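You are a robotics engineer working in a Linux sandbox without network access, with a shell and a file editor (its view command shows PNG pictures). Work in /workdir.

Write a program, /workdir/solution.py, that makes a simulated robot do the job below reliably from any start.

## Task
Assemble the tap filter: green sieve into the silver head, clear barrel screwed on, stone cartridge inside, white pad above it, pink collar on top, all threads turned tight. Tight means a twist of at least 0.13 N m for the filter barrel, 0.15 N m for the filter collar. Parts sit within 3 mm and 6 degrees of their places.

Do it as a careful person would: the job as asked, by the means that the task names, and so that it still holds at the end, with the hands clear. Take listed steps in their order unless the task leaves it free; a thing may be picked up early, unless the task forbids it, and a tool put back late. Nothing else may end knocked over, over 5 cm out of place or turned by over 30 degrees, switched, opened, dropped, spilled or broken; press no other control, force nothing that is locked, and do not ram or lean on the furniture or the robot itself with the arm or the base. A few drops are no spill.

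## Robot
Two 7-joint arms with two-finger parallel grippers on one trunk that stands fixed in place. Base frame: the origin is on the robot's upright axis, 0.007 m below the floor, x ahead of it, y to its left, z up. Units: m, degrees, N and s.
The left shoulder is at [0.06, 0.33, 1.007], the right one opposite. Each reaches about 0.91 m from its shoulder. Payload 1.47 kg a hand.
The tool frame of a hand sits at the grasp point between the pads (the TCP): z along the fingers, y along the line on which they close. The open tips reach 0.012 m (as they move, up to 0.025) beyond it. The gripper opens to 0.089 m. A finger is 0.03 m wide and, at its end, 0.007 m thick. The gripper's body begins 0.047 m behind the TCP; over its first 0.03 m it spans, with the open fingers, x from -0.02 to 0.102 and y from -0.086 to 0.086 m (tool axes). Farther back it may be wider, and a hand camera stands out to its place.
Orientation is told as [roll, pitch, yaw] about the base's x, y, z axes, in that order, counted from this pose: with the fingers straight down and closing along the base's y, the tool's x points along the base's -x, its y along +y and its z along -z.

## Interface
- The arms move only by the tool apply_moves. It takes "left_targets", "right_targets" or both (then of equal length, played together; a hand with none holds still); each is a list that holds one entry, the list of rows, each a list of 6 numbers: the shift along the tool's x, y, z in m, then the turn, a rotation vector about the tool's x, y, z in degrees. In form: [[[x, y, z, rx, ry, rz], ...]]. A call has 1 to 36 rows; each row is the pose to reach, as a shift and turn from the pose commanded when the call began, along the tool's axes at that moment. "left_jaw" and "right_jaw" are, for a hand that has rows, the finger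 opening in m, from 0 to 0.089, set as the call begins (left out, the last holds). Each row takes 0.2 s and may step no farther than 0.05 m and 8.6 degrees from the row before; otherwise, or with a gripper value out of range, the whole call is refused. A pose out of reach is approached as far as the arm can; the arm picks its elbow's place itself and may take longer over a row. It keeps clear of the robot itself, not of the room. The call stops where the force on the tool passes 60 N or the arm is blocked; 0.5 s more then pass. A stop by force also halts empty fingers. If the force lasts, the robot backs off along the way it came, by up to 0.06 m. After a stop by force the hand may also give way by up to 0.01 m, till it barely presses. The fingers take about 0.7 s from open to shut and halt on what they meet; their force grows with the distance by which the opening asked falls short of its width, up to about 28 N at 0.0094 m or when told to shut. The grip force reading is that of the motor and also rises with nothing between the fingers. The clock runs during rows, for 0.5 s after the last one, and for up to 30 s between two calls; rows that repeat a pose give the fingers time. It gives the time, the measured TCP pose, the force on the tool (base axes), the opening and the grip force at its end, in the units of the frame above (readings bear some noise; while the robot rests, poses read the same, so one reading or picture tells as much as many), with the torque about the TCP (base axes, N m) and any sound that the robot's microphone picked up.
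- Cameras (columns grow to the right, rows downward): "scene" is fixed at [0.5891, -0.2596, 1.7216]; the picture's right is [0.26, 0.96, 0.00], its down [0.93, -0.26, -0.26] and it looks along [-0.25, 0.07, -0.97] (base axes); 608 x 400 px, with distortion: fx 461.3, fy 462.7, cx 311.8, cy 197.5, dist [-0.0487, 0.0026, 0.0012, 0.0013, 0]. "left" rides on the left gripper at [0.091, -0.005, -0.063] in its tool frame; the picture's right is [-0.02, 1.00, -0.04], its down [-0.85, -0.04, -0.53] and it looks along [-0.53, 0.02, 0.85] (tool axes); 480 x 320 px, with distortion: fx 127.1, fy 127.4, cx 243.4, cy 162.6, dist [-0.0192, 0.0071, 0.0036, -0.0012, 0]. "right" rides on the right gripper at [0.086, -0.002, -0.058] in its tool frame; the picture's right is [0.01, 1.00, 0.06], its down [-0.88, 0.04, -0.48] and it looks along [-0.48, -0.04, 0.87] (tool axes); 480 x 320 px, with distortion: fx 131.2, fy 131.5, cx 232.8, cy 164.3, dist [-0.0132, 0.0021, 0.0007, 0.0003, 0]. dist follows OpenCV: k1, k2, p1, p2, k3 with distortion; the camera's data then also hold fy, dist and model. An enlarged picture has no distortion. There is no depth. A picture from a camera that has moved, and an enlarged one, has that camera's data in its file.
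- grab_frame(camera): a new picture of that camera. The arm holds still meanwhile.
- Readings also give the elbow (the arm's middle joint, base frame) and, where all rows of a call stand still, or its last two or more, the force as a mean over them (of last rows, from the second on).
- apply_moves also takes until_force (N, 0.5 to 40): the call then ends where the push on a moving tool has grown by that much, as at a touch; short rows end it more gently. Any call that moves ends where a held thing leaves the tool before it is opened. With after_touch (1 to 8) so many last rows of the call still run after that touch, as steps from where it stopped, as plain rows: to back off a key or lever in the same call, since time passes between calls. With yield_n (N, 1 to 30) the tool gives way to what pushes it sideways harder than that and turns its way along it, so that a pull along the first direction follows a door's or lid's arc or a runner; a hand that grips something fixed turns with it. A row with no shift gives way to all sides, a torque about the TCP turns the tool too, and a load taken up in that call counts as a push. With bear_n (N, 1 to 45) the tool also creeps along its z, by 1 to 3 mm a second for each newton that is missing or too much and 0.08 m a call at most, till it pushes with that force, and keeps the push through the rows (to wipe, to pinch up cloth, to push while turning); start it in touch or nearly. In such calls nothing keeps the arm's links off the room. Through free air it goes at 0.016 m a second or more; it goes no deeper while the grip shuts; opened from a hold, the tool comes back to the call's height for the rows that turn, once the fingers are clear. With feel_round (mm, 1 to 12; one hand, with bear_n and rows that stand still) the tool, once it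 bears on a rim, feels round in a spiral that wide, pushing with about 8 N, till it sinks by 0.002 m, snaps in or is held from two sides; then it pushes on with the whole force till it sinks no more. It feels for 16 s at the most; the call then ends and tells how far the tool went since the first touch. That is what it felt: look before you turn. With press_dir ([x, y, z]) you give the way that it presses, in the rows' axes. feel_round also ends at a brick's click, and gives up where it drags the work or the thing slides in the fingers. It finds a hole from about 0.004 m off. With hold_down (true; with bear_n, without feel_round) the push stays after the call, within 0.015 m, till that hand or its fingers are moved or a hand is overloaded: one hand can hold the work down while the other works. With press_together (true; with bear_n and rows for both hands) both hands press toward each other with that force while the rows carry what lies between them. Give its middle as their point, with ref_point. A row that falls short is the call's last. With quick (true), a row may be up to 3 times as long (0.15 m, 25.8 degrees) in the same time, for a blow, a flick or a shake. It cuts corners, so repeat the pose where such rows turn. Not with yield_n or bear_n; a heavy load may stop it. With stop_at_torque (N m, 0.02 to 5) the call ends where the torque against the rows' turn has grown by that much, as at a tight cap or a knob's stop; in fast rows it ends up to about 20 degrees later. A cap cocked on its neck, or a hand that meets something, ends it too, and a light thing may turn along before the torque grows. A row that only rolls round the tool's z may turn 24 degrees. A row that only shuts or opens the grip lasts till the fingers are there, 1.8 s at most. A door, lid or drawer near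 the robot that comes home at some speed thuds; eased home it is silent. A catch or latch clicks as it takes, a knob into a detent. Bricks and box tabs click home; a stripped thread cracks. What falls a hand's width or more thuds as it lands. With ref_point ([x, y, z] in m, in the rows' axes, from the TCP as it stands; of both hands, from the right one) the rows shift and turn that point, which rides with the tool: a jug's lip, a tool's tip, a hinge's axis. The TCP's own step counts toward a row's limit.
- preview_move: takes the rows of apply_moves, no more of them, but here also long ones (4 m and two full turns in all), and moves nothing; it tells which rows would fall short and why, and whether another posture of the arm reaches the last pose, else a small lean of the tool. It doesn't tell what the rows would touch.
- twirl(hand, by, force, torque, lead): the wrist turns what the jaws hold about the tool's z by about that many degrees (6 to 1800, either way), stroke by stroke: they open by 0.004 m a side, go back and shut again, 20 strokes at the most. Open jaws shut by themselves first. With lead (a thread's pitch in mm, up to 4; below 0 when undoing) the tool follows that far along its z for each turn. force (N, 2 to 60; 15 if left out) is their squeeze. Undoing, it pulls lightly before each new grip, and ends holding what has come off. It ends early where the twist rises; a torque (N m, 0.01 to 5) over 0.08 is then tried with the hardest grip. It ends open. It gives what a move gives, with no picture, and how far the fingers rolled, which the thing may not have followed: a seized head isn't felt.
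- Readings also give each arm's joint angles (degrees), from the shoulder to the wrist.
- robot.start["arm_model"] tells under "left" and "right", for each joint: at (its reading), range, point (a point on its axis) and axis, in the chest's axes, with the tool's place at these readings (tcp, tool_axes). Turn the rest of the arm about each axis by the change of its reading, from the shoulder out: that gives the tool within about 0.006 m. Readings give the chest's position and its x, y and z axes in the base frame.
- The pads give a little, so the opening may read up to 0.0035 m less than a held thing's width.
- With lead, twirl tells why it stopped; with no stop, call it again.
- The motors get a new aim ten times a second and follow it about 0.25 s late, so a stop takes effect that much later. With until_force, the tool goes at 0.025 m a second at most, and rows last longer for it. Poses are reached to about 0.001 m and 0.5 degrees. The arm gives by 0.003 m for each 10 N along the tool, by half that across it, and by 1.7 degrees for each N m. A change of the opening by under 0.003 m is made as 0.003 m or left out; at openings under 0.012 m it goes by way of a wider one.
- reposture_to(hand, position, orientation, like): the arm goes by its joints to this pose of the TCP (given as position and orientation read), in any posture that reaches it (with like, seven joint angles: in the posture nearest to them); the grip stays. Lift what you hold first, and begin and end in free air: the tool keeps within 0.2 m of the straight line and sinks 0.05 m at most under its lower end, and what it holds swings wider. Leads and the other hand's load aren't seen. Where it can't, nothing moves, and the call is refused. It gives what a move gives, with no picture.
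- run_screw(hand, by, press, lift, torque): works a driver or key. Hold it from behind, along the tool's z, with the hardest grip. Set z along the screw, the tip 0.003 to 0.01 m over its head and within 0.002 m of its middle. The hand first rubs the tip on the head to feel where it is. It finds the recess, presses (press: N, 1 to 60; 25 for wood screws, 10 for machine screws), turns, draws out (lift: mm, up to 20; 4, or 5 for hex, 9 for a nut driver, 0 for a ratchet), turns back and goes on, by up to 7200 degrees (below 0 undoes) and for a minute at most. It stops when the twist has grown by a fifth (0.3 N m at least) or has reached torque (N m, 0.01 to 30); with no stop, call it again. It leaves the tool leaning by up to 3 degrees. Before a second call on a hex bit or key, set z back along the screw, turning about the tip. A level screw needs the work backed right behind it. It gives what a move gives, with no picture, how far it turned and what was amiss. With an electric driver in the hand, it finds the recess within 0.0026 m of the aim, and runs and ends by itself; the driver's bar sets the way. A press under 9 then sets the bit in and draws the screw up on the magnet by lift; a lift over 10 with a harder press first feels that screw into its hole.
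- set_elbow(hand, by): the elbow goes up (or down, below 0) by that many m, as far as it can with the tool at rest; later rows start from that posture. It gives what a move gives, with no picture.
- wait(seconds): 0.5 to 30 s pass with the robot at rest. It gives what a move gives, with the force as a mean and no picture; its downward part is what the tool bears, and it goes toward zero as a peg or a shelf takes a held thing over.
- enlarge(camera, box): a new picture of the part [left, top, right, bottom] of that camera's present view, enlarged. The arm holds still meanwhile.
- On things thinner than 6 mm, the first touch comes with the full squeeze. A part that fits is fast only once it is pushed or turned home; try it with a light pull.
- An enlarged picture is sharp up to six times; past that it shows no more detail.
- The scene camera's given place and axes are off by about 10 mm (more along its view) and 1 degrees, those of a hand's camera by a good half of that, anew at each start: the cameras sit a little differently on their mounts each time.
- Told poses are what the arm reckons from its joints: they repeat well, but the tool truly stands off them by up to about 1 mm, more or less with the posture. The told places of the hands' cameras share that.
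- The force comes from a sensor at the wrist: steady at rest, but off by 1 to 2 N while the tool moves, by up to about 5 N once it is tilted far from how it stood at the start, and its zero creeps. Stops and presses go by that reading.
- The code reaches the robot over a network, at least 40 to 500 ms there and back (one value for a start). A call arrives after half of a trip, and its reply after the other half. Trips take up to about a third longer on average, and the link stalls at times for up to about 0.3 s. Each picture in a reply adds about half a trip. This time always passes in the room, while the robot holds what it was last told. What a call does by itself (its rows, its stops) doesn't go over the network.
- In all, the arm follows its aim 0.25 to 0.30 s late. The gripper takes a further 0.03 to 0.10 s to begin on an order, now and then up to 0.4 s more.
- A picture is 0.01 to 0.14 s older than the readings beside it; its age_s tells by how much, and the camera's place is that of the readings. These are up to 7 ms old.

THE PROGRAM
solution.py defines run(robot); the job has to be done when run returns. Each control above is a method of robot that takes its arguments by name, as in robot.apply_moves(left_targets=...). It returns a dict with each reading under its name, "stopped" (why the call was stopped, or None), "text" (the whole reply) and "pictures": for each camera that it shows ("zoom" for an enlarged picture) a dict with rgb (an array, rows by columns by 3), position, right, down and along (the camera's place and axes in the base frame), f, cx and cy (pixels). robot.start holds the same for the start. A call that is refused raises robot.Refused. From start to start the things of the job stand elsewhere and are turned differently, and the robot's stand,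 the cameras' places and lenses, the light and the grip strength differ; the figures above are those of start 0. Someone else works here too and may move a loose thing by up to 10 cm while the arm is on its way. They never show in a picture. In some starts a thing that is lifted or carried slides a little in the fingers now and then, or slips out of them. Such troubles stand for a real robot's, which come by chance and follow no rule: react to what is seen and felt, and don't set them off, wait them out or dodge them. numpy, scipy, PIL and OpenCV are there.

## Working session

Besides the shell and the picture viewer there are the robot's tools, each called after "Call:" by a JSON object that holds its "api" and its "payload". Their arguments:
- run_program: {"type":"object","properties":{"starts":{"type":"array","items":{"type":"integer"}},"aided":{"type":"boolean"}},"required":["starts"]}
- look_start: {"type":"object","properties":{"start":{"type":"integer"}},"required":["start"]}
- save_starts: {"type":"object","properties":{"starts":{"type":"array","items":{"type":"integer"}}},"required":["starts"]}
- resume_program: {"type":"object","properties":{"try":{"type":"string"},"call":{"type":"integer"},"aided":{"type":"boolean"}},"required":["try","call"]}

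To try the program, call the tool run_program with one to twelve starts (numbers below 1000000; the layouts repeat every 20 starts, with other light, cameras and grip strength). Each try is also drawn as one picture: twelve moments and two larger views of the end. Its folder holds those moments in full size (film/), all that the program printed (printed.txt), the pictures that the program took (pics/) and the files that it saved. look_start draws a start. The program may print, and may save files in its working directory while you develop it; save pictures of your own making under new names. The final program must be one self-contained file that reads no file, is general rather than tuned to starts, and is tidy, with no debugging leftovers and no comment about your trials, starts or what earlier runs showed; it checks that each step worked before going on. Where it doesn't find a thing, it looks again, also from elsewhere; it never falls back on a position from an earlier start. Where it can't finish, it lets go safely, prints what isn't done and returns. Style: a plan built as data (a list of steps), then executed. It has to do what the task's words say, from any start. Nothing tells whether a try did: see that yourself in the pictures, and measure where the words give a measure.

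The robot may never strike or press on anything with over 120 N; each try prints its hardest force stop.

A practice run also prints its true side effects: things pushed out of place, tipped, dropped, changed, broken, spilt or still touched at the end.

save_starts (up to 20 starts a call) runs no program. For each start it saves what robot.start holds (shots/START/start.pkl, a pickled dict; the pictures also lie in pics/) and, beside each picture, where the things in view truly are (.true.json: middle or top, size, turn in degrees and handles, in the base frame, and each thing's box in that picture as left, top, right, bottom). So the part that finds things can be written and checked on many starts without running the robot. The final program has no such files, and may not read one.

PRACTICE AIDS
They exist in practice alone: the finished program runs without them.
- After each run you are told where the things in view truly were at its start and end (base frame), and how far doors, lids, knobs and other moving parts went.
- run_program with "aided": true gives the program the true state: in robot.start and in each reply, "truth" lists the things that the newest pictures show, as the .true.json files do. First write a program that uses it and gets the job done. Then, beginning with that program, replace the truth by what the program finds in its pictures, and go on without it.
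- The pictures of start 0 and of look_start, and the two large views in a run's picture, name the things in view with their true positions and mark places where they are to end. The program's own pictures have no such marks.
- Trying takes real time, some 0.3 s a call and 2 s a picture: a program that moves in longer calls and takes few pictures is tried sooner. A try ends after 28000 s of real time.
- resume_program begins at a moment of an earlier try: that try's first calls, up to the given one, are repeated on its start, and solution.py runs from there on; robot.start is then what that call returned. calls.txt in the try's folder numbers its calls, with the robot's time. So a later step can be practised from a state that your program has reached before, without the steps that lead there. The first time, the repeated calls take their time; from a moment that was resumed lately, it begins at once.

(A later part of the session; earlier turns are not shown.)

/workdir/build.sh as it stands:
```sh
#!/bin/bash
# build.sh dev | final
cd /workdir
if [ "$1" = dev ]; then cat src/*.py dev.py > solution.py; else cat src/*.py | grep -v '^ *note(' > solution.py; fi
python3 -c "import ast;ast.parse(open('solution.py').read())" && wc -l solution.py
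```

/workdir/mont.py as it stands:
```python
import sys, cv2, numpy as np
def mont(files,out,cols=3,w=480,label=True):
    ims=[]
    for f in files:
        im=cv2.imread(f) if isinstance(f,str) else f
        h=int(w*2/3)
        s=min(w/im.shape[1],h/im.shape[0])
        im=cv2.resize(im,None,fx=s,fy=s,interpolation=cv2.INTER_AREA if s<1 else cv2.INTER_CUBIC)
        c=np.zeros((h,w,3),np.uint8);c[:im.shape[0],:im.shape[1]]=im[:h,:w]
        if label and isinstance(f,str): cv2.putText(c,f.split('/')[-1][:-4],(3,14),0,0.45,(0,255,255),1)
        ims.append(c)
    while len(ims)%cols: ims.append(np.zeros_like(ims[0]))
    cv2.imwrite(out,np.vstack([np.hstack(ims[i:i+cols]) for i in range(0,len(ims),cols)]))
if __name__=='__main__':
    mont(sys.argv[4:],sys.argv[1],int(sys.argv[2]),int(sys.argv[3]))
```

Call:
{"api": "run_program", "payload": {"starts": [115,121,122,123,124,125,126,127,128,129,130,131]}}

```text
start 115: the program ran to its end; ended at 649 s after 442 calls; force stops 0; side effects: none; picture: runs/049_start115/film.png
truly, at the start (base frame, m): filter head middle [0.547, -0.367, 0.76], turned 152.0 degrees; filter sieve middle [0.551, 0.013, 0.758], turned -112.0 degrees; stone cartridge middle [0.562, -0.222, 0.764], turned -36.0 degrees; filter pad middle [0.635, -0.238, 0.753], turned -73.0 degrees; filter barrel middle [0.452, -0.377, 0.773], turned -11.0 degrees; filter collar middle [0.539, -0.144, 0.76], turned -146.0 degrees; kitchen scale tare button middle [0.646, 0.095, 0.767], slid to -0.0 (shut 0.0, open 0.002); dial middle [0.748, -0.116, 0.796], turned to 0.0 degrees (shut 0.0, open 355.0); kitchen timer middle [0.748, -0.116, 0.766], turned -93.0 degrees; measuring jug middle [0.733, -0.263, 0.821], turned -138.0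 degrees; kitchen scale middle [0.724, 0.161, 0.757], turned -82.0 degrees
truly, at the end (base frame, m): filter head middle [0.549, -0.366, 0.76], turned 4.0 degrees; filter sieve middle [0.549, -0.367, 0.762], turned 35.0 degrees; stone cartridge middle [0.549, -0.367, 0.787], turned -137.0 degrees; filter pad middle [0.549, -0.367, 0.807], turned -175.0 degrees; filter barrel middle [0.549, -0.366, 0.789], turned -79.0 degrees; filter collar middle [0.549, -0.366, 0.818], turned 59.0 degrees
truly, parts that move: kitchen scale tare button slides from 0 (shut) to 2 (open) mm: -0 at the start, -0 to -0 on the way, -0 at the end; dial turns from 0 (shut) to 355 (open) degrees: 0 at the start, 0 to 0 on the way, 0 at the end; top drawer slides from 0 (shut) to 380 (open) mm: 0 at the start, 0 to 0 on the way, 0 at the end; rice cooker heat dial turns from 210 (shut) to 0 (open) degrees: 210 at the start, 210 to 210 on the way, 210 at the end; middle drawer slides from 0 (shut) to 380 (open) mm: 0 at the start, 0 to 0 on the way, 0 at the end; food cupboard door turns from 0 (shut) to 88 (open) degrees: 0 at the start, 0 to 0 on the way, 0 at the end
The tap filter is assembled.

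start 121: the program ran to its end; ended at 943 s after 556 calls; force stops 0; side effects: none; picture: runs/049_start121/film.png
truly, at the start (base frame, m): filter head middle [0.651, -0.027, 0.77], turned 16.0 degrees; filter sieve middle [0.699, 0.114, 0.768], turned 161.0 degrees; stone cartridge middle [0.578, 0.128, 0.774], turned -36.0 degrees; filter pad middle [0.909, 0.144, 0.763], turned -138.0 degrees; filter barrel middle [0.672, -0.137, 0.785], turned 105.0 degrees; filter collar middle [0.471, 0.173, 0.771], turned -17.0 degrees; dial middle [0.639, 0.298, 0.806], turned to 0.0 degrees (shut 0.0, open 355.0); kitchen timer middle [0.639, 0.298, 0.775], turned -60.0 degrees; kitchen scale tare button middle [0.441, 0.435, 0.777], slid to -0.0 (shut 0.0, open 0.002); kitchen scale middle [0.526, 0.492, 0.767], turned -89.0 degrees; measuring jug middle [0.8, 0.254, 0.83], turned -32.0 degrees
truly, at the end (base frame, m): filter head middle [0.613, -0.011, 0.77], turned -27.0 degrees; filter sieve middle [0.613, -0.011, 0.772], turned 4.0 degrees; stone cartridge middle [0.613, -0.012, 0.799], turned -111.0 degrees; filter pad middle [0.613, -0.012, 0.822], turned 138.0 degrees; filter barrel middle [0.613, -0.011, 0.802], turned -58.0 degrees; filter collar middle [0.613, -0.011, 0.832], turned 179.0 degrees; kitchen scale tare button middle [0.441, 0.435, 0.777], slid to -0.0 (shut 0.0, open 0.002); kitchen scale middle [0.526, 0.492, 0.767], turned -89.0 degrees
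truly, parts that move: dial turns from 0 (shut) to 355 (open) degrees: 0 at the start, 0 to 0 on the way, 0 at the end; kitchen scale tare button slides from 0 (shut) to 2 (open) mm: -0 at the start, -0 to -0 on the way, -0 at the end; food cupboard door turns from 0 (shut) to 88 (open) degrees: 0 at the start, 0 to 0 on the way, 0 at the end; rice cooker heat dial turns from 210 (shut) to 0 (open) degrees: 210 at the start, 210 to 210 on the way, 210 at the end; top drawer slides from 0 (shut) to 380 (open) mm: 0 at the start, 0 to 0 on the way, 0 at the end; middle drawer slides from 0 (shut) to 380 (open) mm: 0 at the start, 0 to 0 on the way, 0 at the end
Setback while trying to put the sieve into the head: the sieve slipped out of the fingers
Setback while trying to turn the barrel tight: the right hand finds no free way
Setback while trying to check the barrel's seat: the sieve is no longer to be seen in the head
Setback while trying to lay the pad on the cartridge: the pad is not to be seen where it should be
The tap filter is assembled.

start 122: the program ran to its end; ended at 588 s after 337 calls; force stops 0; side effects: none; picture: runs/049_start122/film.png
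truly, at the start (base frame, m): filter head middle [0.732, -0.25, 0.768], turned 110.0 degrees; filter sieve middle [0.703, -0.386, 0.766], turned -71.0 degrees; stone cartridge middle [0.683, -0.138, 0.772], turned 92.0 degrees; filter pad middle [0.606, -0.149, 0.762], turned -90.0 degrees; filter barrel middle [0.796, -0.095, 0.782], turned 78.0 degrees; filter collar middle [0.754, -0.181, 0.769], turned -51.0 degrees
truly, at the end (base frame, m): filter head middle [0.673, -0.237, 0.768], turned -117.0 degrees; filter sieve middle [0.673, -0.237, 0.77], turned 42.0 degrees; stone cartridge middle [0.673, -0.238, 0.795], turned 142.0 degrees; filter pad middle [0.673, -0.238, 0.815], turned -34.0 degrees; filter barrel middle [0.673, -0.237, 0.797], turned 46.0 degrees; filter collar middle [0.673, -0.237, 0.825], turned -152.0 degrees
truly, parts that move: food cupboard door turns from 0 (shut) to 88 (open) degrees: 0 at the start, 0 to 0 on the way, 0 at the end; dial turns from 0 (shut) to 355 (open) degrees: 0 at the start, 0 to 0 on the way, 0 at the end; kitchen scale tare button slides from 0 (shut) to 2 (open) mm: -0 at the start, -0 to -0 on the way, -0 at the end; top drawer slides from 0 (shut) to 380 (open) mm: 51.2 at the start, 51.2 to 51.2 on the way, 51.2 at the end; middle drawer slides from 0 (shut) to 380 (open) mm: 72.6 at the start, 72.6 to 72.6 on the way, 72.6 at the end; rice cooker heat dial turns from 210 (shut) to 0 (open) degrees: 210 at the start, 210 to 210 on the way, 210 at the end
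The tap filter is assembled.

start 123: the program ran to its end; ended at 582 s after 345 calls; force stops 0; side effects: none; picture: runs/049_start123/film.png
truly, at the start (base frame, m): filter head middle [0.553, 0.112, 0.769], turned 63.0 degrees; filter sieve middle [0.601, -0.261, 0.767], turned 49.0 degrees; stone cartridge middle [0.448, -0.351, 0.773], turned -84.0 degrees; filter pad middle [0.509, -0.083, 0.762], turned 91.0 degrees; filter barrel middle [0.413, -0.229, 0.784], turned 120.0 degrees; filter collar middle [0.479, -0.018, 0.77], turned 162.0 degrees; dial middle [0.655, -0.024, 0.805], turned to 0.0 degrees (shut 0.0, open 355.0); measuring jug middle [0.696, -0.159, 0.829], turned -39.0 degrees; kitchen scale tare button middle [0.617, 0.254, 0.776], slid to -0.0 (shut 0.0, open 0.002); kitchen timer middle [0.655, -0.024, 0.774], turned -71.0 degrees
truly, at the end (base frame, m): filter head middle [0.554, 0.114, 0.769], turned 100.0 degrees; filter sieve middle [0.554, 0.114, 0.771], turned 92.0 degrees; stone cartridge middle [0.554, 0.113, 0.798], turned -66.0 degrees; filter pad middle [0.554, 0.113, 0.82], turned 102.0 degrees; filter barrel middle [0.554, 0.114, 0.8], turned -61.0 degrees; filter collar middle [0.554, 0.114, 0.83], turned -101.0 degrees; measuring jug middle [0.696, -0.159, 0.829], turned -39.0 degrees
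truly, parts that move: dial turns from 0 (shut) to 355 (open) degrees: 0 at the start, 0 to 0 on the way, 0 at the end; kitchen scale tare button slides from 0 (shut) to 2 (open) mm: -0 at the start, -0 to -0 on the way, -0 at the end; food cupboard door turns from 0 (shut) to 88 (open) degrees: 0 at the start, 0 to 0 on the way, 0 at the end; rice cooker heat dial turns from 210 (shut) to 0 (open) degrees: 210 at the start, 210 to 210 on the way, 210 at the end; top drawer slides from 0 (shut) to 380 (open) mm: 0 at the start, 0 to 0 on the way, 0 at the end; middle drawer slides from 0 (shut) to 380 (open) mm: 68.3 at the start, 68.3 to 68.3 on the way, 68.3 at the end
Setback while trying to calibrate the right camera: the collar is not to be seen where it should be
The tap filter is assembled.

start 124: the program ran to its end; ended at 666 s after 359 calls; force stops 0; side effects: none; picture: runs/049_start124/film.png
truly, at the start (base frame, m): filter head middle [0.598, -0.181, 0.752], turned 126.0 degrees; filter sieve middle [0.451, -0.128, 0.75], turned 116.0 degrees; stone cartridge middle [0.547, -0.289, 0.756], turned -3.0 degrees; filter pad middle [0.473, -0.325, 0.745], turned -117.0 degrees; filter barrel middle [0.617, 0.001, 0.766], turned -74.0 degrees; filter collar middle [0.49, -0.491, 0.752], turned -160.0 degrees; kitchen scale tare button middle [0.633, 0.2, 0.759], slid to -0.0 (shut 0.0, open 0.002); dial middle [0.743, -0.042, 0.788], turned to 0.0 degrees (shut 0.0, open 355.0); kitchen timer middle [0.743, -0.042, 0.757], turned -117.0 degrees; kitchen scale middle [0.734, 0.185, 0.749], turned -131.0 degrees; measuring jug middle [0.837, -0.252, 0.813], turned -133.0 degrees; top drawer middle [0.603, 0.162, 0.61],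 slid to 0.0 (shut 0.0, open 0.38)
truly, at the end (base frame, m): filter head middle [0.598, -0.181, 0.752], turned -7.0 degrees; filter sieve middle [0.599, -0.182, 0.754], turned -15.0 degrees; stone cartridge middle [0.599, -0.183, 0.78], turned -173.0 degrees; filter pad middle [0.598, -0.183, 0.801], turned 84.0 degrees; filter barrel middle [0.598, -0.181, 0.782], turned 19.0 degrees; filter collar middle [0.598, -0.181, 0.811], turned -85.0 degrees
truly, parts that move: kitchen scale tare button slides from 0 (shut) to 2 (open) mm: -0 at the start, -0 to -0 on the way, -0 at the end; dial turns from 0 (shut) to 355 (open) degrees: 0 at the start, 0 to 0 on the way, 0 at the end; top drawer slides from 0 (shut) to 380 (open) mm: 0 at the start, 0 to 0 on the way, 0 at the end; rice cooker heat dial turns from 210 (shut) to 0 (open) degrees: 210 at the start, 210 to 210 on the way, 210 at the end; food cupboard door turns from 0 (shut) to 88 (open) degrees: 0 at the start, 0 to 0 on the way, 0 at the end; middle drawer slides from 0 (shut) to 380 (open) mm: 54.6 at the start, 54.6 to 54.6 on the way, 54.6 at the end
The tap filter is assembled.

start 125: the program ran to its end; ended at 552 s after 316 calls; force stops 0; side effects: none; picture: runs/049_start125/film.png
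truly, at the start (base frame, m): filter head middle [0.646, -0.099, 0.766], turned 168.0 degrees; filter sieve middle [0.625, -0.034, 0.764], turned 95.0 degrees; stone cartridge middle [0.705, -0.282, 0.77], turned 20.0 degrees; filter pad middle [0.63, -0.272, 0.759], turned -33.0 degrees; filter barrel middle [0.789, -0.102, 0.781], turned -43.0 degrees; filter collar middle [0.609, -0.457, 0.767], turned 23.0 degrees; kitchen scale tare button middle [0.818, 0.056, 0.773], slid to -0.0 (shut 0.0, open 0.002)
truly, at the end (base frame, m): filter head middle [0.647, -0.107, 0.766], turned 69.0 degrees; filter sieve middle [0.647, -0.108, 0.768], turned -4.0 degrees; stone cartridge middle [0.647, -0.108, 0.795], turned -46.0 degrees; filter pad middle [0.647, -0.109, 0.817], turned -89.0 degrees; filter barrel middle [0.647, -0.107, 0.797], turned 163.0 degrees; filter collar middle [0.647, -0.107, 0.828], turned -80.0 degrees
truly, parts that move: kitchen scale tare button slides from 0 (shut) to 2 (open) mm: -0 at the start, -0 to -0 on the way, -0 at the end; dial turns from 0 (shut) to 355 (open) degrees: 0 at the start, 0 to 0 on the way, 0 at the end; rice cooker heat dial turns from 210 (shut) to 0 (open) degrees: 210 at the start, 210 to 210 on the way, 210 at the end; food cupboard door turns from 0 (shut) to 88 (open) degrees: 0 at the start, 0 to 0 on the way, 0 at the end; top drawer slides from 0 (shut) to 380 (open) mm: 75.2 at the start, 75.2 to 75.2 on the way, 75.2 at the end; middle drawer slides from 0 (shut) to 380 (open) mm: 75.7 at the start, 75.7 to 75.7 on the way, 75.7 at the end
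The tap filter is assembled.

start 126: the program ran to its end; ended at 739 s after 385 calls; force stops 0; side effects: none; picture: runs/049_start126/film.png
truly, at the start (base frame, m): filter head middle [0.644, 0.165, 0.753], turned -54.0 degrees; filter sieve middle [0.46, 0.121, 0.751], turned -179.0 degrees; stone cartridge middle [0.536, 0.029, 0.757], turned -126.0 degrees; filter pad middle [0.526, -0.113, 0.746], turned 86.0 degrees; filter barrel middle [0.513, 0.128, 0.767], turned 155.0 degrees; filter collar middle [0.663, -0.05, 0.754], turned 60.0 degrees; kitchen scale tare button middle [0.59, 0.342, 0.76], slid to -0.0 (shut 0.0, open 0.002); measuring jug middle [0.8, -0.074, 0.813], turned -87.0 degrees
truly, at the end (base frame, m): filter head middle [0.622, 0.032, 0.753], turned 178.0 degrees; filter sieve middle [0.621, 0.032, 0.755], turned 27.0 degrees; stone cartridge middle [0.621, 0.032, 0.781], turned 156.0 degrees; filter pad middle [0.622, 0.031, 0.803], turned 15.0 degrees; filter barrel middle [0.622, 0.032, 0.784], turned 69.0 degrees; filter collar middle [0.622, 0.032, 0.814], turned 17.0 degrees
truly, parts that move: kitchen scale tare button slides from 0 (shut) to 2 (open) mm: -0 at the start, -0 to -0 on the way, -0 at the end; dial turns from 0 (shut) to 355 (open) degrees: 0 at the start, 0 to 0 on the way, 0 at the end; food cupboard door turns from 0 (shut) to 88 (open) degrees: 0 at the start, 0 to 0 on the way, 0 at the end; rice cooker heat dial turns from 210 (shut) to 0 (open) degrees: 210 at the start, 210 to 210 on the way, 210 at the end; top drawer slides from 0 (shut) to 380 (open) mm: 26.7 at the start, 26.7 to 26.7 on the way, 26.7 at the end
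Setback while trying to stand the head where there is room: the head slipped out of the fingers
Setback while trying to screw the barrel on: the barrel has slid in the fingers
The tap filter is assembled.

start 127: the program ran to its end; ended at 648 s after 353 calls; force stops 0; side effects: none; picture: runs/049_start127/film.png
truly, at the start (base frame, m): filter head middle [0.558, 0.04, 0.757], turned 33.0 degrees; filter sieve middle [0.478, 0.073, 0.755], turned -144.0 degrees; stone cartridge middle [0.534, -0.178, 0.761], turned 41.0 degrees; filter pad middle [0.526, -0.048, 0.751], turned 107.0 degrees; filter barrel middle [0.437, -0.183, 0.77], turned 112.0 degrees; filter collar middle [0.657, -0.294, 0.758], turned 36.0 degrees; kitchen scale tare button middle [0.582, 0.181, 0.765], slid to -0.0 (shut 0.0, open 0.002); kitchen scale middle [0.617, 0.276, 0.755], turned -53.0 degrees; dial middle [0.71, 0.041, 0.794], turned to 0.0 degrees (shut 0.0, open 355.0); measuring jug middle [0.743, -0.108, 0.819], turned -68.0 degrees; kitchen timer middle [0.71, 0.041, 0.764], turned -51.0 degrees; top drawer middle [0.498, 0.269, 0.616], slid to 0.0 (shut 0.0, open 0.38); rice cooker heat dial middle [0.854, -0.199, 0.8], turned to 210.0 degrees (shut 210.0, open 0.0)
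truly, at the end (base frame, m): filter head middle [0.559, 0.041, 0.757], turned -101.0 degrees; filter sieve middle [0.559, 0.04, 0.759], turned 71.0 degrees; stone cartridge middle [0.559, 0.04, 0.783], turned -155.0 degrees; filter pad middle [0.559, 0.04, 0.803], turned -81.0 degrees; filter barrel middle [0.559, 0.041, 0.785], turned 57.0 degrees; filter collar middle [0.559, 0.041, 0.813], turned -84.0 degrees
truly, parts that move: kitchen scale tare button slides from 0 (shut) to 2 (open) mm: -0 at the start, -0 to -0 on the way, -0 at the end; dial turns from 0 (shut) to 355 (open) degrees: 0 at the start, 0 to 0 on the way, 0 at the end; top drawer slides from 0 (shut) to 380 (open) mm: 0 at the start, 0 to 0 on the way, 0 at the end; rice cooker heat dial turns from 210 (shut) to 0 (open) degrees: 210 at the start, 210 to 210 on the way, 210 at the end; food cupboard door turns from 0 (shut) to 88 (open) degrees: 0 at the start, 0 to 0 on the way, 0 at the end
Setback while trying to calibrate the right camera: the sieve is not to be seen where it should be
The tap filter is assembled.

start 128: the program ran to its end; ended at 609 s after 416 calls; force stops 0; side effects: none; picture: runs/049_start128/film.png
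truly, at the start (base frame, m): filter head middle [0.571, -0.359, 0.762], turned 16.0 degrees; filter sieve middle [0.448, -0.271, 0.76], turned -113.0 degrees; stone cartridge middle [0.588, -0.264, 0.766], turned -120.0 degrees; filter pad middle [0.415, -0.517, 0.755], turned -150.0 degrees; filter barrel middle [0.489, -0.196, 0.777], turned -37.0 degrees; filter collar middle [0.567, -0.533, 0.763], turned -68.0 degrees; kitchen scale tare button middle [0.678, -0.041, 0.768], slid to -0.0 (shut 0.0, open 0.002); measuring jug middle [0.802, -0.385, 0.822], turned -75.0 degrees
truly, at the end (base frame, m): filter head middle [0.571, -0.358, 0.762], turned 136.0 degrees; filter sieve middle [0.572, -0.359, 0.764], turned 8.0 degrees; stone cartridge middle [0.572, -0.36, 0.792], turned -70.0 degrees; filter pad middle [0.572, -0.36, 0.815], turned -107.0 degrees; filter barrel middle [0.571, -0.358, 0.795], turned -81.0 degrees; filter collar middle [0.571, -0.358, 0.826], turned -137.0 degrees
truly, parts that move: kitchen scale tare button slides from 0 (shut) to 2 (open) mm: -0 at the start, -0 to -0 on the way, -0 at the end; dial turns from 0 (shut) to 355 (open) degrees: 0 at the start, 0 to 0 on the way, 0 at the end; food cupboard door turns from 0 (shut) to 88 (open) degrees: 0 at the start, 0 to 0 on the way, 0 at the end; rice cooker heat dial turns from 210 (shut) to 0 (open) degrees: 210 at the start, 210 to 210 on the way, 210 at the end; top drawer slides from 0 (shut) to 380 (open) mm: 34.4 at the start, 34.4 to 34.4 on the way, 34.4 at the end; middle drawer slides from 0 (shut) to 380 (open) mm: 0 at the start, 0 to 0 on the way, 0 at the end
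The tap filter is assembled.

start 129: the program ran to its end; ended at 865 s after 513 calls; force stops 0; side effects: none; picture: runs/049_start129/film.png
truly, at the start (base frame, m): filter head middle [0.464, -0.389, 0.771], turned 101.0 degrees; filter sieve middle [0.549, -0.152, 0.769], turned 3.0 degrees; stone cartridge middle [0.493, 0.01, 0.775], turned -131.0 degrees; filter pad middle [0.731, -0.436, 0.764], turned 70.0 degrees; filter barrel middle [0.624, -0.057, 0.786], turned -178.0 degrees; filter collar middle [0.466, -0.071, 0.772], turned -52.0 degrees; dial middle [0.69, 0.002, 0.806], turned to 0.0 degrees (shut 0.0, open 355.0); kitchen timer middle [0.69, 0.002, 0.776], turned -75.0 degrees
truly, at the end (base frame, m): filter head middle [0.521, -0.291, 0.771], turned -114.0 degrees; filter sieve middle [0.52, -0.292, 0.773], turned -165.0 degrees; stone cartridge middle [0.521, -0.292, 0.801], turned -42.0 degrees; filter pad middle [0.521, -0.293, 0.823], turned 150.0 degrees; filter barrel middle [0.521, -0.291, 0.803], turned 175.0 degrees; filter collar middle [0.521, -0.291, 0.834], turned -176.0 degrees
truly, parts that move: dial turns from 0 (shut) to 355 (open) degrees: 0 at the start, 0 to 0 on the way, 0 at the end; food cupboard door turns from 0 (shut) to 88 (open) degrees: 0 at the start, 0 to 0 on the way, 0 at the end; kitchen scale tare button slides from 0 (shut) to 2 (open) mm: -0 at the start, -0 to -0 on the way, -0 at the end; top drawer slides from 0 (shut) to 380 (open) mm: 0 at the start, 0 to 0 on the way, 0 at the end; rice cooker heat dial turns from 210 (shut) to 0 (open) degrees: 210 at the start, 210 to 210 on the way, 210 at the end; middle drawer slides from 0 (shut) to 380 (open) mm: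 0 at the start, 0 to 0 on the way, 0 at the end
Setback while trying to stand the head where there is room: the head slipped out of the fingers
Setback while trying to stand the head where there is room: the head slipped out of the fingers
Setback while trying to stand the head where there is room: the head slipped out of the fingers
The tap filter is assembled.

start 130: the program ran to its end; ended at 695 s after 371 calls; force stops 0; side effects: none; picture: runs/049_start130/film.png
truly, at the start (base frame, m): filter head middle [0.503, -0.077, 0.768], turned 68.0 degrees; filter sieve middle [0.475, -0.338, 0.766], turned -8.0 degrees; stone cartridge middle [0.472, -0.216, 0.772], turned -42.0 degrees; filter pad middle [0.335, -0.409, 0.761], turned 69.0 degrees; filter barrel middle [0.427, -0.037, 0.782], turned -16.0 degrees; filter collar middle [0.543, -0.258, 0.768], turned -50.0 degrees; measuring jug middle [0.662, -0.283, 0.828], turned -145.0 degrees; kitchen scale tare button middle [0.594, 0.066, 0.775], slid to -0.0 (shut 0.0, open 0.002); rice cooker heat dial middle [0.764, -0.392, 0.807], turned to 210.0 degrees (shut 210.0, open 0.0); kitchen scale middle [0.66, 0.144, 0.765], turned -73.0 degrees; dial middle [0.704, -0.122, 0.803], turned to 0.0 degrees (shut 0.0, open 355.0)
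truly, at the end (base frame, m): filter head middle [0.503, -0.077, 0.768], turned 2.0 degrees; filter sieve middle [0.503, -0.077, 0.769], turned -6.0 degrees; stone cartridge middle [0.503, -0.078, 0.796], turned 137.0 degrees; filter pad middle [0.502, -0.078, 0.817], turned -95.0 degrees; filter barrel middle [0.503, -0.077, 0.798], turned -43.0 degrees; filter collar middle [0.503, -0.077, 0.827], turned 154.0 degrees; measuring jug middle [0.662, -0.283, 0.828], turned -145.0 degrees
truly, parts that move: kitchen scale tare button slides from 0 (shut) to 2 (open) mm: -0 at the start, -0 to -0 on the way, -0 at the end; rice cooker heat dial turns from 210 (shut) to 0 (open) degrees: 210 at the start, 210 to 210 on the way, 210 at the end; dial turns from 0 (shut) to 355 (open) degrees: 0 at the start, 0 to 0 on the way, 0 at the end; food cupboard door turns from 0 (shut) to 88 (open) degrees: 0 at the start, 0 to 0 on the way, 0 at the end; top drawer slides from 0 (shut) to 380 (open) mm: 0 at the start, 0 to 0 on the way, 0 at the end; middle drawer slides from 0 (shut) to 380 (open) mm: 32.9 at the start, 32.9 to 32.9 on the way, 32.9 at the end
Setback while trying to put the sieve into the head: the sieve is not to be seen where it should be
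The tap filter is assembled.

start 131: the program ran to its end; ended at 710 s after 414 calls; force stops 0; side effects: none; picture: runs/049_start131/film.png
truly, at the start (base frame, m): filter head middle [0.472, -0.371, 0.762], turned -142.0 degrees; filter sieve middle [0.384, -0.263, 0.76], turned -112.0 degrees; stone cartridge middle [0.503, -0.502, 0.766], turned 117.0 degrees; filter pad middle [0.559, -0.386, 0.755], turned 109.0 degrees; filter barrel middle [0.496, -0.214, 0.777], turned -146.0 degrees; filter collar middle [0.553, -0.291, 0.762], turned -36.0 degrees; kitchen scale tare button middle [0.63, -0.088, 0.768], slid to -0.0 (shut 0.0, open 0.002); kitchen scale middle [0.709, -0.023, 0.758], turned -83.0 degrees; dial middle [0.649, -0.224, 0.797], turned to 0.0 degrees (shut 0.0, open 355.0); kitchen timer middle [0.649, -0.224, 0.766], turned -127.0 degrees; measuring jug middle [0.69, -0.347, 0.821], turned -129.0 degrees; top drawer middle [0.593, 0.048, 0.619], slid to 0.0 (shut 0.0, open 0.38)
truly, at the end (base frame, m): filter head middle [0.473, -0.372, 0.762], turned 103.0 degrees; filter sieve middle [0.473, -0.372, 0.764], turned 134.0 degrees; stone cartridge middle [0.473, -0.373, 0.792], turned -6.0 degrees; filter pad middle [0.473, -0.373, 0.815], turned -11.0 degrees; filter barrel middle [0.473, -0.372, 0.794], turned 117.0 degrees; filter collar middle [0.473, -0.372, 0.826], turned -158.0 degrees; dial middle [0.649, -0.224, 0.797], turned to 0.0 degrees (shut 0.0, open 355.0); measuring jug middle [0.69, -0.347, 0.821], turned -129.0 degrees; kitchen timer middle [0.649, -0.224, 0.766], turned -127.0 degrees
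truly, parts that move: kitchen scale tare button slides from 0 (shut) to 2 (open) mm: -0 at the start, -0 to -0 on the way, -0 at the end; dial turns from 0 (shut) to 355 (open) degrees: 0 at the start, 0 to 0 on the way, 0 at the end; top drawer slides from 0 (shut) to 380 (open) mm: 0 at the start, 0 to 0 on the way, 0 at the end; rice cooker heat dial turns from 210 (shut) to 0 (open) degrees: 210 at the start, 210 to 210 on the way, 210 at the end; food cupboard door turns from 0 (shut) to 88 (open) degrees: 0 at the start, 0 to 0 on the way, 0 at the end; middle drawer slides from 0 (shut) to 380 (open) mm: 0 at the start, 0 to 0 on the way, 0 at the end
The tap filter is assembled.
```

View /workdir/runs/049_start129/film.png

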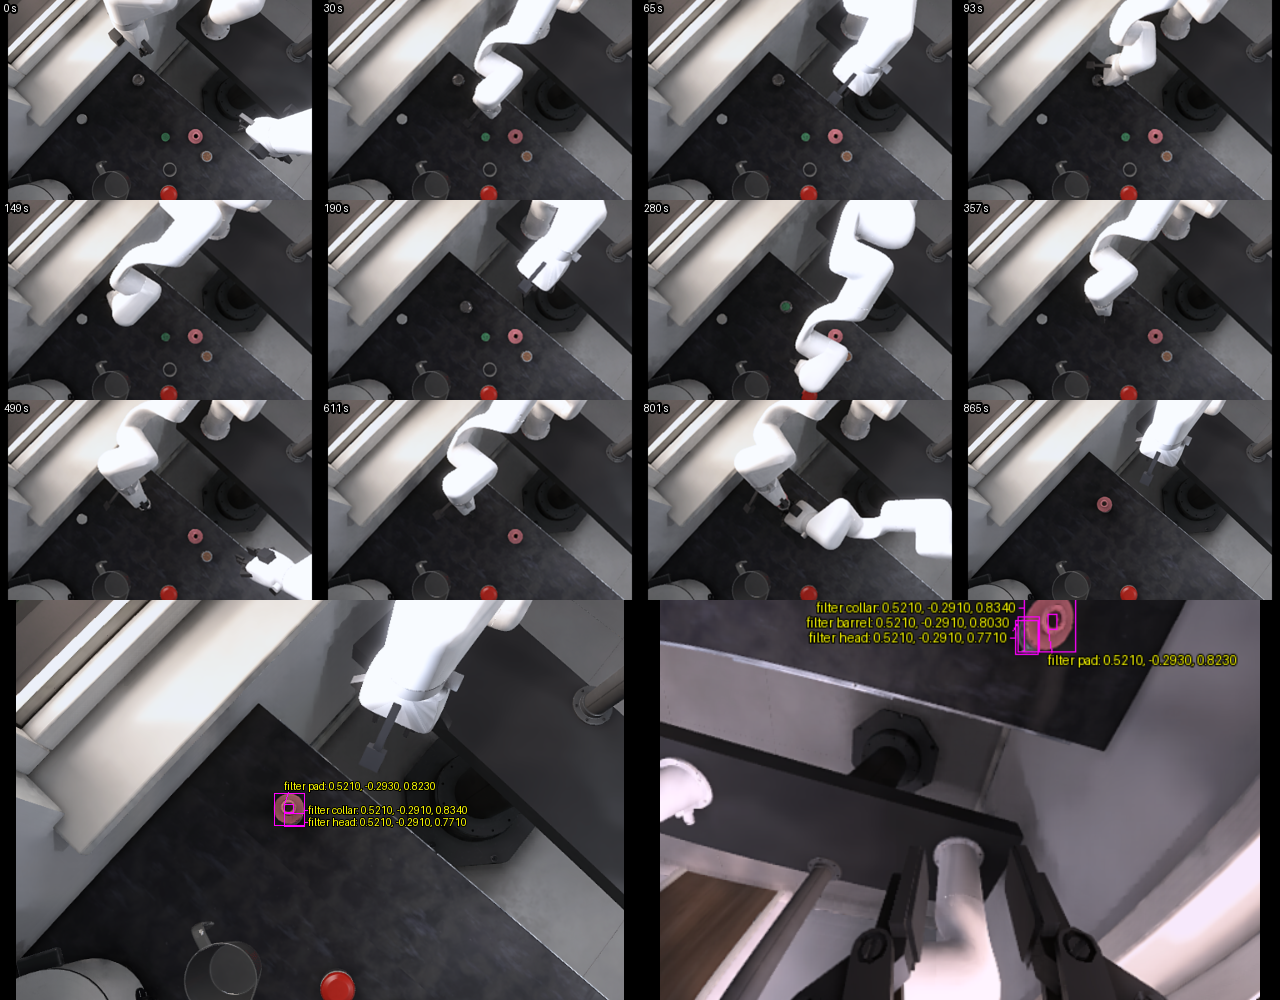

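```bash
cd /workdir && ls runs/049_start129 runs/049_start121; head -5 runs/049_start129/calls.txt; grep -n -i "left the tool\|stopp" runs/049_start129/calls.txt | head -20; cat z.py
```

```text
runs/049_start121:
calls.txt
film
film.png
pics
printed.txt
solution.py

runs/049_start129:
calls.txt
film
film.png
pics
printed.txt
solution.py
1 2.6 s apply_moves
2 5.0 s apply_moves
3 9.0 s reposture_to
4 13.0 s reposture_to
5 15.3 s reposture_to
import sys
from data import *
# z.py run cols width start:zoom ...
run,cols,w=map(int,sys.argv[1:4]);fs=[]
for a in sys.argv[4:]:
    s,z=map(int,a.split(':'));f=f'tmp/{s}_{z}.png';cv2.imwrite(f,cv2.imread(zooms(run,s)[z-1]));fs.append(f)
import os;os.system(f'python3 mont.py tmp/m.png {cols} {w} '+' '.join(fs))
```

```bash
cd /workdir && awk '{printf "%s:%s:%s ", $1,$2,substr($4,1,3)} NR==200{exit}' runs/049_start129/calls.txt; echo; ls runs/049_start129/pics | grep png | head -100 | tr '\n' ' '
```

```text
1:2.6:app 2:5.0:app 3:9.0:rep 4:13.0:rep 5:15.3:rep 6:15.6:gra 7:18.3:app 8:19.9:app 9:20.2:enl 10:20.6:enl 11:20.9:enl 12:22.1:app 13:22.4:enl 14:22.8:enl 15:23.1:enl 16:29.9:app 17:35.2:app 18:36.2:app 19:38.8:app 20:39.0:enl 21:41.4:app 22:41.7:enl 23:45.7:app 24:46.0:enl 25:48.5:app 26:48.9:enl 27:51.5:app 28:51.8:enl 29:53.4:app 30:53.7:enl 31:56.4:app 32:56.6:enl 33:59.1:app 34:59.4:enl 35:61.4:app 36:61.6:enl 37:64.5:app 38:64.8:enl 39:65.3:enl 40:65.6:enl 41:67.2:app 42:68.5:rep 43:69.8:rep 44:71.1:rep 45:72.4:rep 46:72.8:enl 47:73.2:enl 48:73.6:enl 49:81.5:app 50:81.8:enl 51:83.0:app 52:87.2:app 53:87.5:enl 54:89.5:app 55:91.4:app 56:93.0:app 57:94.7:app 58:96.9:app 59:99.7:app 60:100.0:enl 61:100.4:enl 62:100.7:enl 63:101.9:app 64:102.2:enl 65:102.8:enl 66:103.3:enl 67:113.0:app 68:113.3:enl 69:116.2:app 70:116.5:enl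 71:118.1:app 72:118.3:enl 73:119.6:app 74:124.3:app 75:124.5:enl 76:126.5:app 77:128.3:app 78:130.1:app 79:131.7:app 80:134.1:app 81:137.4:app 82:137.7:enl 83:138.1:enl 84:138.5:enl 85:139.6:app 86:139.9:enl 87:140.2:enl 88:140.6:enl 89:148.7:app 90:148.9:enl 91:150.2:app 92:154.4:app 93:156.2:app 94:158.5:app 95:160.5:app 96:162.1:app 97:163.8:app 98:166.2:app 99:168.0:app 100:169.3:rep 101:170.5:rep 102:171.6:rep 103:172.8:rep 104:174.1:rep 105:175.4:rep 106:176.6:rep 107:177.8:rep 108:179.0:rep 109:180.2:rep 110:181.4:rep 111:181.7:enl 112:182.1:enl 113:182.4:enl 114:183.6:app 115:183.9:enl 116:184.3:enl 117:184.7:enl 118:189.9:app 119:190.9:rep 120:192.1:rep 121:193.3:rep 122:194.6:rep 123:195.8:rep 124:196.1:enl 125:196.5:enl 126:196.9:enl 127:198.0:app 128:198.3:enl 129:198.7:enl 130:199.1:enl 131:207.7:app 132:208.7:rep 133:209.9:rep 134:211.2:rep 135:212.4:rep 136:213.5:rep 137:214.7:rep 138:215.8:rep 139:216.9:rep 140:218.1:rep 141:218.4:enl 142:218.8:enl 143:219.1:enl 144:220.7:app 145:221.0:enl 146:221.4:enl 147:221.8:enl 148:235.2:app 149:235.5:enl 150:237.0:app 151:237.3:enl 152:238.6:app 153:242.5:app 154:242.7:enl 155:244.7:app 156:246.1:app 157:248.6:app 158:248.9:enl 159:249.3:enl 160:251.1:app 161:252.1:app 162:253.2:app 163:254.2:app 164:255.3:app 165:259.7:app 166:261.3:app 167:262.6:app 168:263.7:app 169:263.9:enl 170:265.1:app 171:268.9:app 172:269.9:app 173:272.5:app 174:272.8:enl 175:274.6:app 176:274.9:enl 177:276.3:app 178:280.1:app 179:280.4:enl 180:282.8:app 181:284.4:app 182:288.7:app 183:288.9:enl 184:289.3:enl 185:291.2:app 186:292.2:app 187:293.2:app 188:294.2:app 189:295.2:app 190:298.6:app 191:299.8:app 192:307.1:app 193:308.1:app 194:309.7:app 195:316.9:app 196:318.6:app 197:319.8:app 198:327.0:app 199:328.1:app 200:329.8:app 
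000_left.png 000_right.png 000_scene.png 008_right.png 011_zoom.png 012_zoom.png 014_zoom.png 016_zoom.png 017_zoom.png 018_zoom.png 025_zoom.png 028_zoom.png 030_zoom.png 033_zoom.png 035_zoom.png 037_zoom.png 040_zoom.png 043_zoom.png 045_zoom.png 048_zoom.png 049_zoom.png 050_zoom.png 057_zoom.png 058_zoom.png 059_zoom.png 062_zoom.png 066_zoom.png 075_zoom.png 076_zoom.png 077_zoom.png 079_zoom.png 080_zoom.png 081_zoom.png 084_zoom.png 086_zoom.png 088_zoom.png 092_zoom.png 101_zoom.png 102_zoom.png 103_zoom.png 105_zoom.png 106_zoom.png 107_zoom.png 110_zoom.png 134_zoom.png 135_zoom.png 136_zoom.png 138_zoom.png 139_zoom.png 140_zoom.png 148_zoom.png 149_zoom.png 150_zoom.png 152_zoom.png 153_zoom.png 154_zoom.png 166_zoom.png 167_zoom.png 169_zoom.png 171_zoom.png 172_zoom.png 173_zoom.png 176_zoom.png 178_zoom.png 181_zoom.png 186_zoom.png 187_zoom.png 198_zoom.png 203_zoom.png 205_zoom.png 209_zoom.png 213_zoom.png 214_zoom.png 272_zoom.png 274_zoom.png 278_zoom.png 307_zoom.png 353_zoom.png 358_zoom.png 360_zoom.png 363_zoom.png 367_zoom.png 368_zoom.png 379_zoom.png 384_zoom.png 387_zoom.png 398_zoom.png 401_zoom.png 407_zoom.png 418_zoom.png 423_zoom.png 425_zoom.png 428_zoom.png 432_zoom.png 433_zoom.png 473_zoom.png 475_zoom.png 478_zoom.png 506_zoom.png 562_zoom.png 
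```

```bash
cd /workdir && python3 z.py 49 4 320 129:22 129:23 129:24 129:30 129:31 129:32 129:33 129:34 129:40 129:41 129:42 129:47
```

```text
(no output)
```

View /workdir/tmp/m.png

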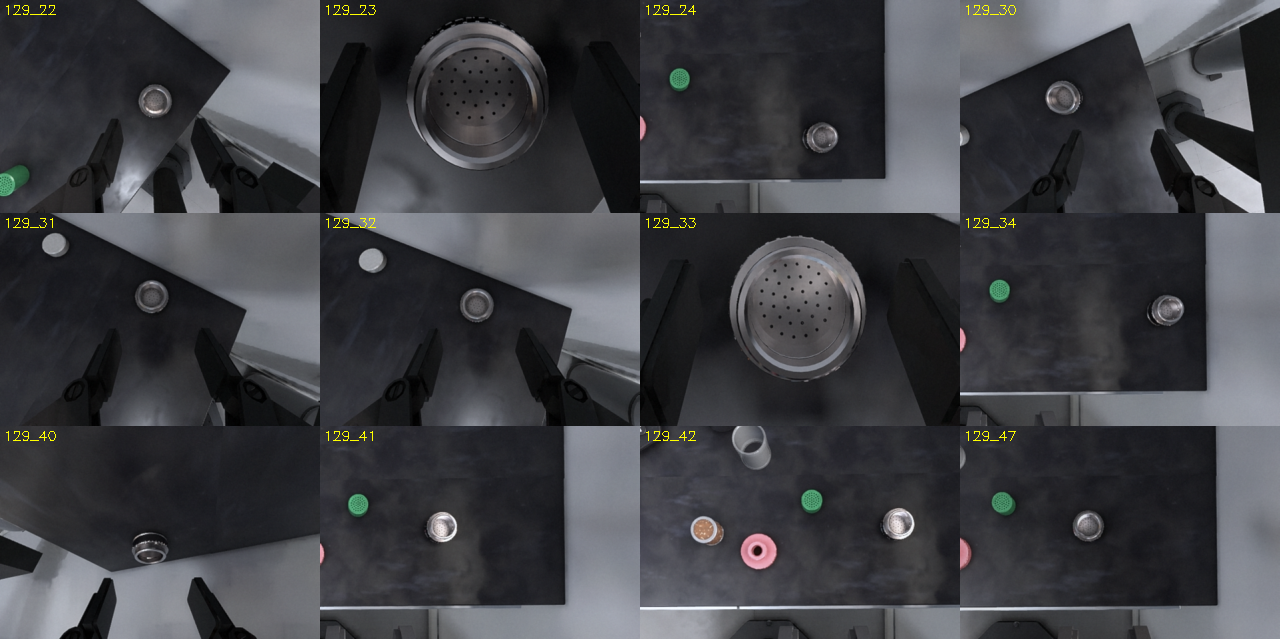

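```bash
cd /workdir && cat > solution.py <<'E'
import numpy as np
def run(robot):
    print(robot.start["text"][:900])
    robot.enlarge(camera="right", box=[120,80,360,240])
    for i in range(3):
        r = robot.apply_moves(right_targets=[[[0,0,-0.01*k,0,0,0] for k in (1,2)]])
        print(r["stopped"], r["right_finger_gap"], r["right_gripper_force"], r["right_force"], r["right_position"])
        robot.enlarge(camera="right", box=[120,80,360,240])
E
```

```text
(no output)
```

Call:
{"api": "resume_program", "payload": {"try": "049_start129", "call": 54}}

```text
start 129: the program ran to its end; ended at 94 s after 7 calls; force stops 0; side effects: none; picture: runs/050_start129/film.png
truly, at the start (base frame, m): filter head middle [0.464, -0.389, 0.771], turned 101.0 degrees; filter sieve middle [0.549, -0.152, 0.769], turned 3.0 degrees; stone cartridge middle [0.493, 0.01, 0.775], turned -131.0 degrees; filter pad middle [0.731, -0.436, 0.764], turned 70.0 degrees; filter barrel middle [0.624, -0.057, 0.786], turned -178.0 degrees; filter collar middle [0.466, -0.071, 0.772], turned -52.0 degrees; dial middle [0.69, 0.002, 0.806], turned to 0.0 degrees (shut 0.0, open 355.0); kitchen timer middle [0.69, 0.002, 0.776], turned -75.0 degrees
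truly, at the end (base frame, m): filter head middle [0.465, -0.389, 0.771], turned 102.0 degrees; filter sieve middle [0.549, -0.152, 0.769], turned 3.0 degrees; stone cartridge middle [0.493, 0.01, 0.775], turned -131.0 degrees; filter pad middle [0.731, -0.436, 0.764], turned 70.0 degrees; filter barrel middle [0.624, -0.057, 0.786], turned -178.0 degrees; filter collar middle [0.466, -0.071, 0.772], turned -52.0 degrees; food cupboard door middle [0.407, -0.245, 0.475], turned to 0.0 degrees (shut 0.0, open 88.0); measuring jug middle [0.8, -0.171, 0.831], turned -106.0 degrees; dial middle [0.69, 0.002, 0.806], turned to 0.0 degrees (shut 0.0, open 355.0); kitchen timer middle [0.69, 0.002, 0.776], turned -75.0 degrees
truly, parts that move: dial turns from 0 (shut) to 355 (open) degrees: 0 at the start, 0 to 0 on the way, 0 at the end; food cupboard door turns from 0 (shut) to 88 (open) degrees: 0 at the start, 0 to 0 on the way, 0 at the end; top drawer slides from 0 (shut) to 380 (open) mm: 0 at the start, 0 to 0 on the way, 0 at the end
time_s: 89.5
left_position: [0.2722, 0.5421, 1.0897]
left_orientation: [0.0, -0.2, -135.0]
left_force: [-0.2, -0.7, 0.3]
left_mean force: [-0.17, -0.54, 0.16]
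left_torque: [0.1, -0.03, 0.0]
left_finger_gap: 0.04
left_gripper_force: 0.0
left_joint angles: [-19.7, -36.5, -17.2, 127.2, -10.1, 88.2, 11.6]
left_elbow: [-0.0711, 0.2992, 1.272]
right_position: [0.4627, -0.3867, 0.7908]
right_orientation: [-0.1, 29.9, 131.8]
right_force: [-0.2, -0.6, 0.3]
right_mean force: [-0.22, -0.68, 0.27]
right_torque: [0.11, -0.06, 0.05]
right_finger_gap: 0.0467
right_gripper_force: 25.4
right_joint angles: [-12.8, 4.0, 6.3, 149.7, -81.9, 19.9, 118.9]
right_elbow: [0.1319, -0.34, 1.296]
right joints allow a turn about the tool's z of: [50.0, -290.0]
chest position: [-0.0001, 0.0, 1.007]
chest axes: [[1.0, 0.0, 0.0], [0.0, 1.0, 0.0], [0.0, 0.0, 1.0]]
None 0.0467 0.5 [0.0, -0.3, 0.4] [0.4556, -0.3793, 0.8081]
stopped in row 1 (right hand): the held thing left the tool; the commanded pose is now the measured one 0.0368 0.1 [-0.2, -0.4, 0.4] [0.4551, -0.3787, 0.8099]
None 0.0368 0.0 [-0.3, -0.6, 0.3] [0.4482, -0.3712, 0.8271]
```

```bash
cd /workdir && ./build.sh final && cmp solution.py tmp/final_049.py && echo same && awk '$4=="enlarge"{z++; printf "z%d@%s:%s ", z,$1,$2}' runs/049_start121/calls.txt
```

```text
1574 solution.py
same
z1@9:16.6 z2@10:16.8 z3@11:16.9 z4@13:18.2 z5@14:18.5 z6@15:18.7 z7@20:34.7 z8@22:36.9 z9@24:40.8 z10@26:43.2 z11@28:45.8 z12@30:47.3 z13@32:49.9 z14@34:52.2 z15@36:54.4 z16@38:57.6 z17@39:57.8 z18@40:58.0 z19@42:59.3 z20@43:59.5 z21@44:59.7 z22@46:71.4 z23@49:76.5 z24@56:87.6 z25@58:94.2 z26@59:94.4 z27@60:94.6 z28@62:95.8 z29@63:96.0 z30@64:96.2 z31@66:104.2 z32@68:105.9 z33@71:111.9 z34@75:118.1 z35@76:118.3 z36@86:133.3 z37@91:141.9 z38@101:161.3 z39@103:163.0 z40@106:168.2 z41@110:173.6 z42@111:173.9 z43@154:294.1 z44@156:295.7 z45@159:300.9 z46@164:313.0 z47@190:368.7 z48@191:368.9 z49@192:369.1 z50@194:370.4 z51@195:370.6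 z52@196:370.8 z53@198:376.3 z54@200:377.9 z55@203:383.2 z56@208:393.2 z57@221:420.6 z58@226:429.4 z59@227:429.6 z60@228:429.8 z61@230:431.1 z62@231:431.2 z63@232:431.4 z64@234:436.7 z65@236:438.8 z66@238:440.4 z67@241:445.4 z68@245:451.5 z69@246:451.8 z70@256:467.3 z71@262:484.3 z72@264:487.2 z73@266:491.2 z74@268:493.6 z75@270:496.1 z76@272:497.7 z77@274:500.3 z78@276:502.6 z79@278:504.6 z80@295:524.8 z81@298:531.0 z82@326:573.7 z83@327:574.0 z84@332:582.8 z85@333:583.0 z86@334:583.1 z87@336:584.4 z88@337:584.6 z89@338:584.8 z90@362:619.4 z91@365:625.8 z92@393:665.7 z93@395:667.3 z94@398:672.5 z95@404:681.2 z96@414:693.2 z97@419:701.2 z98@420:701.5 z99@422:702.8 z100@425:708.0 z101@429:714.7 z102@430:714.9 z103@494:857.4 z104@496:859.1 z105@499:864.4 z106@522:891.6 z107@553:937.0 
```

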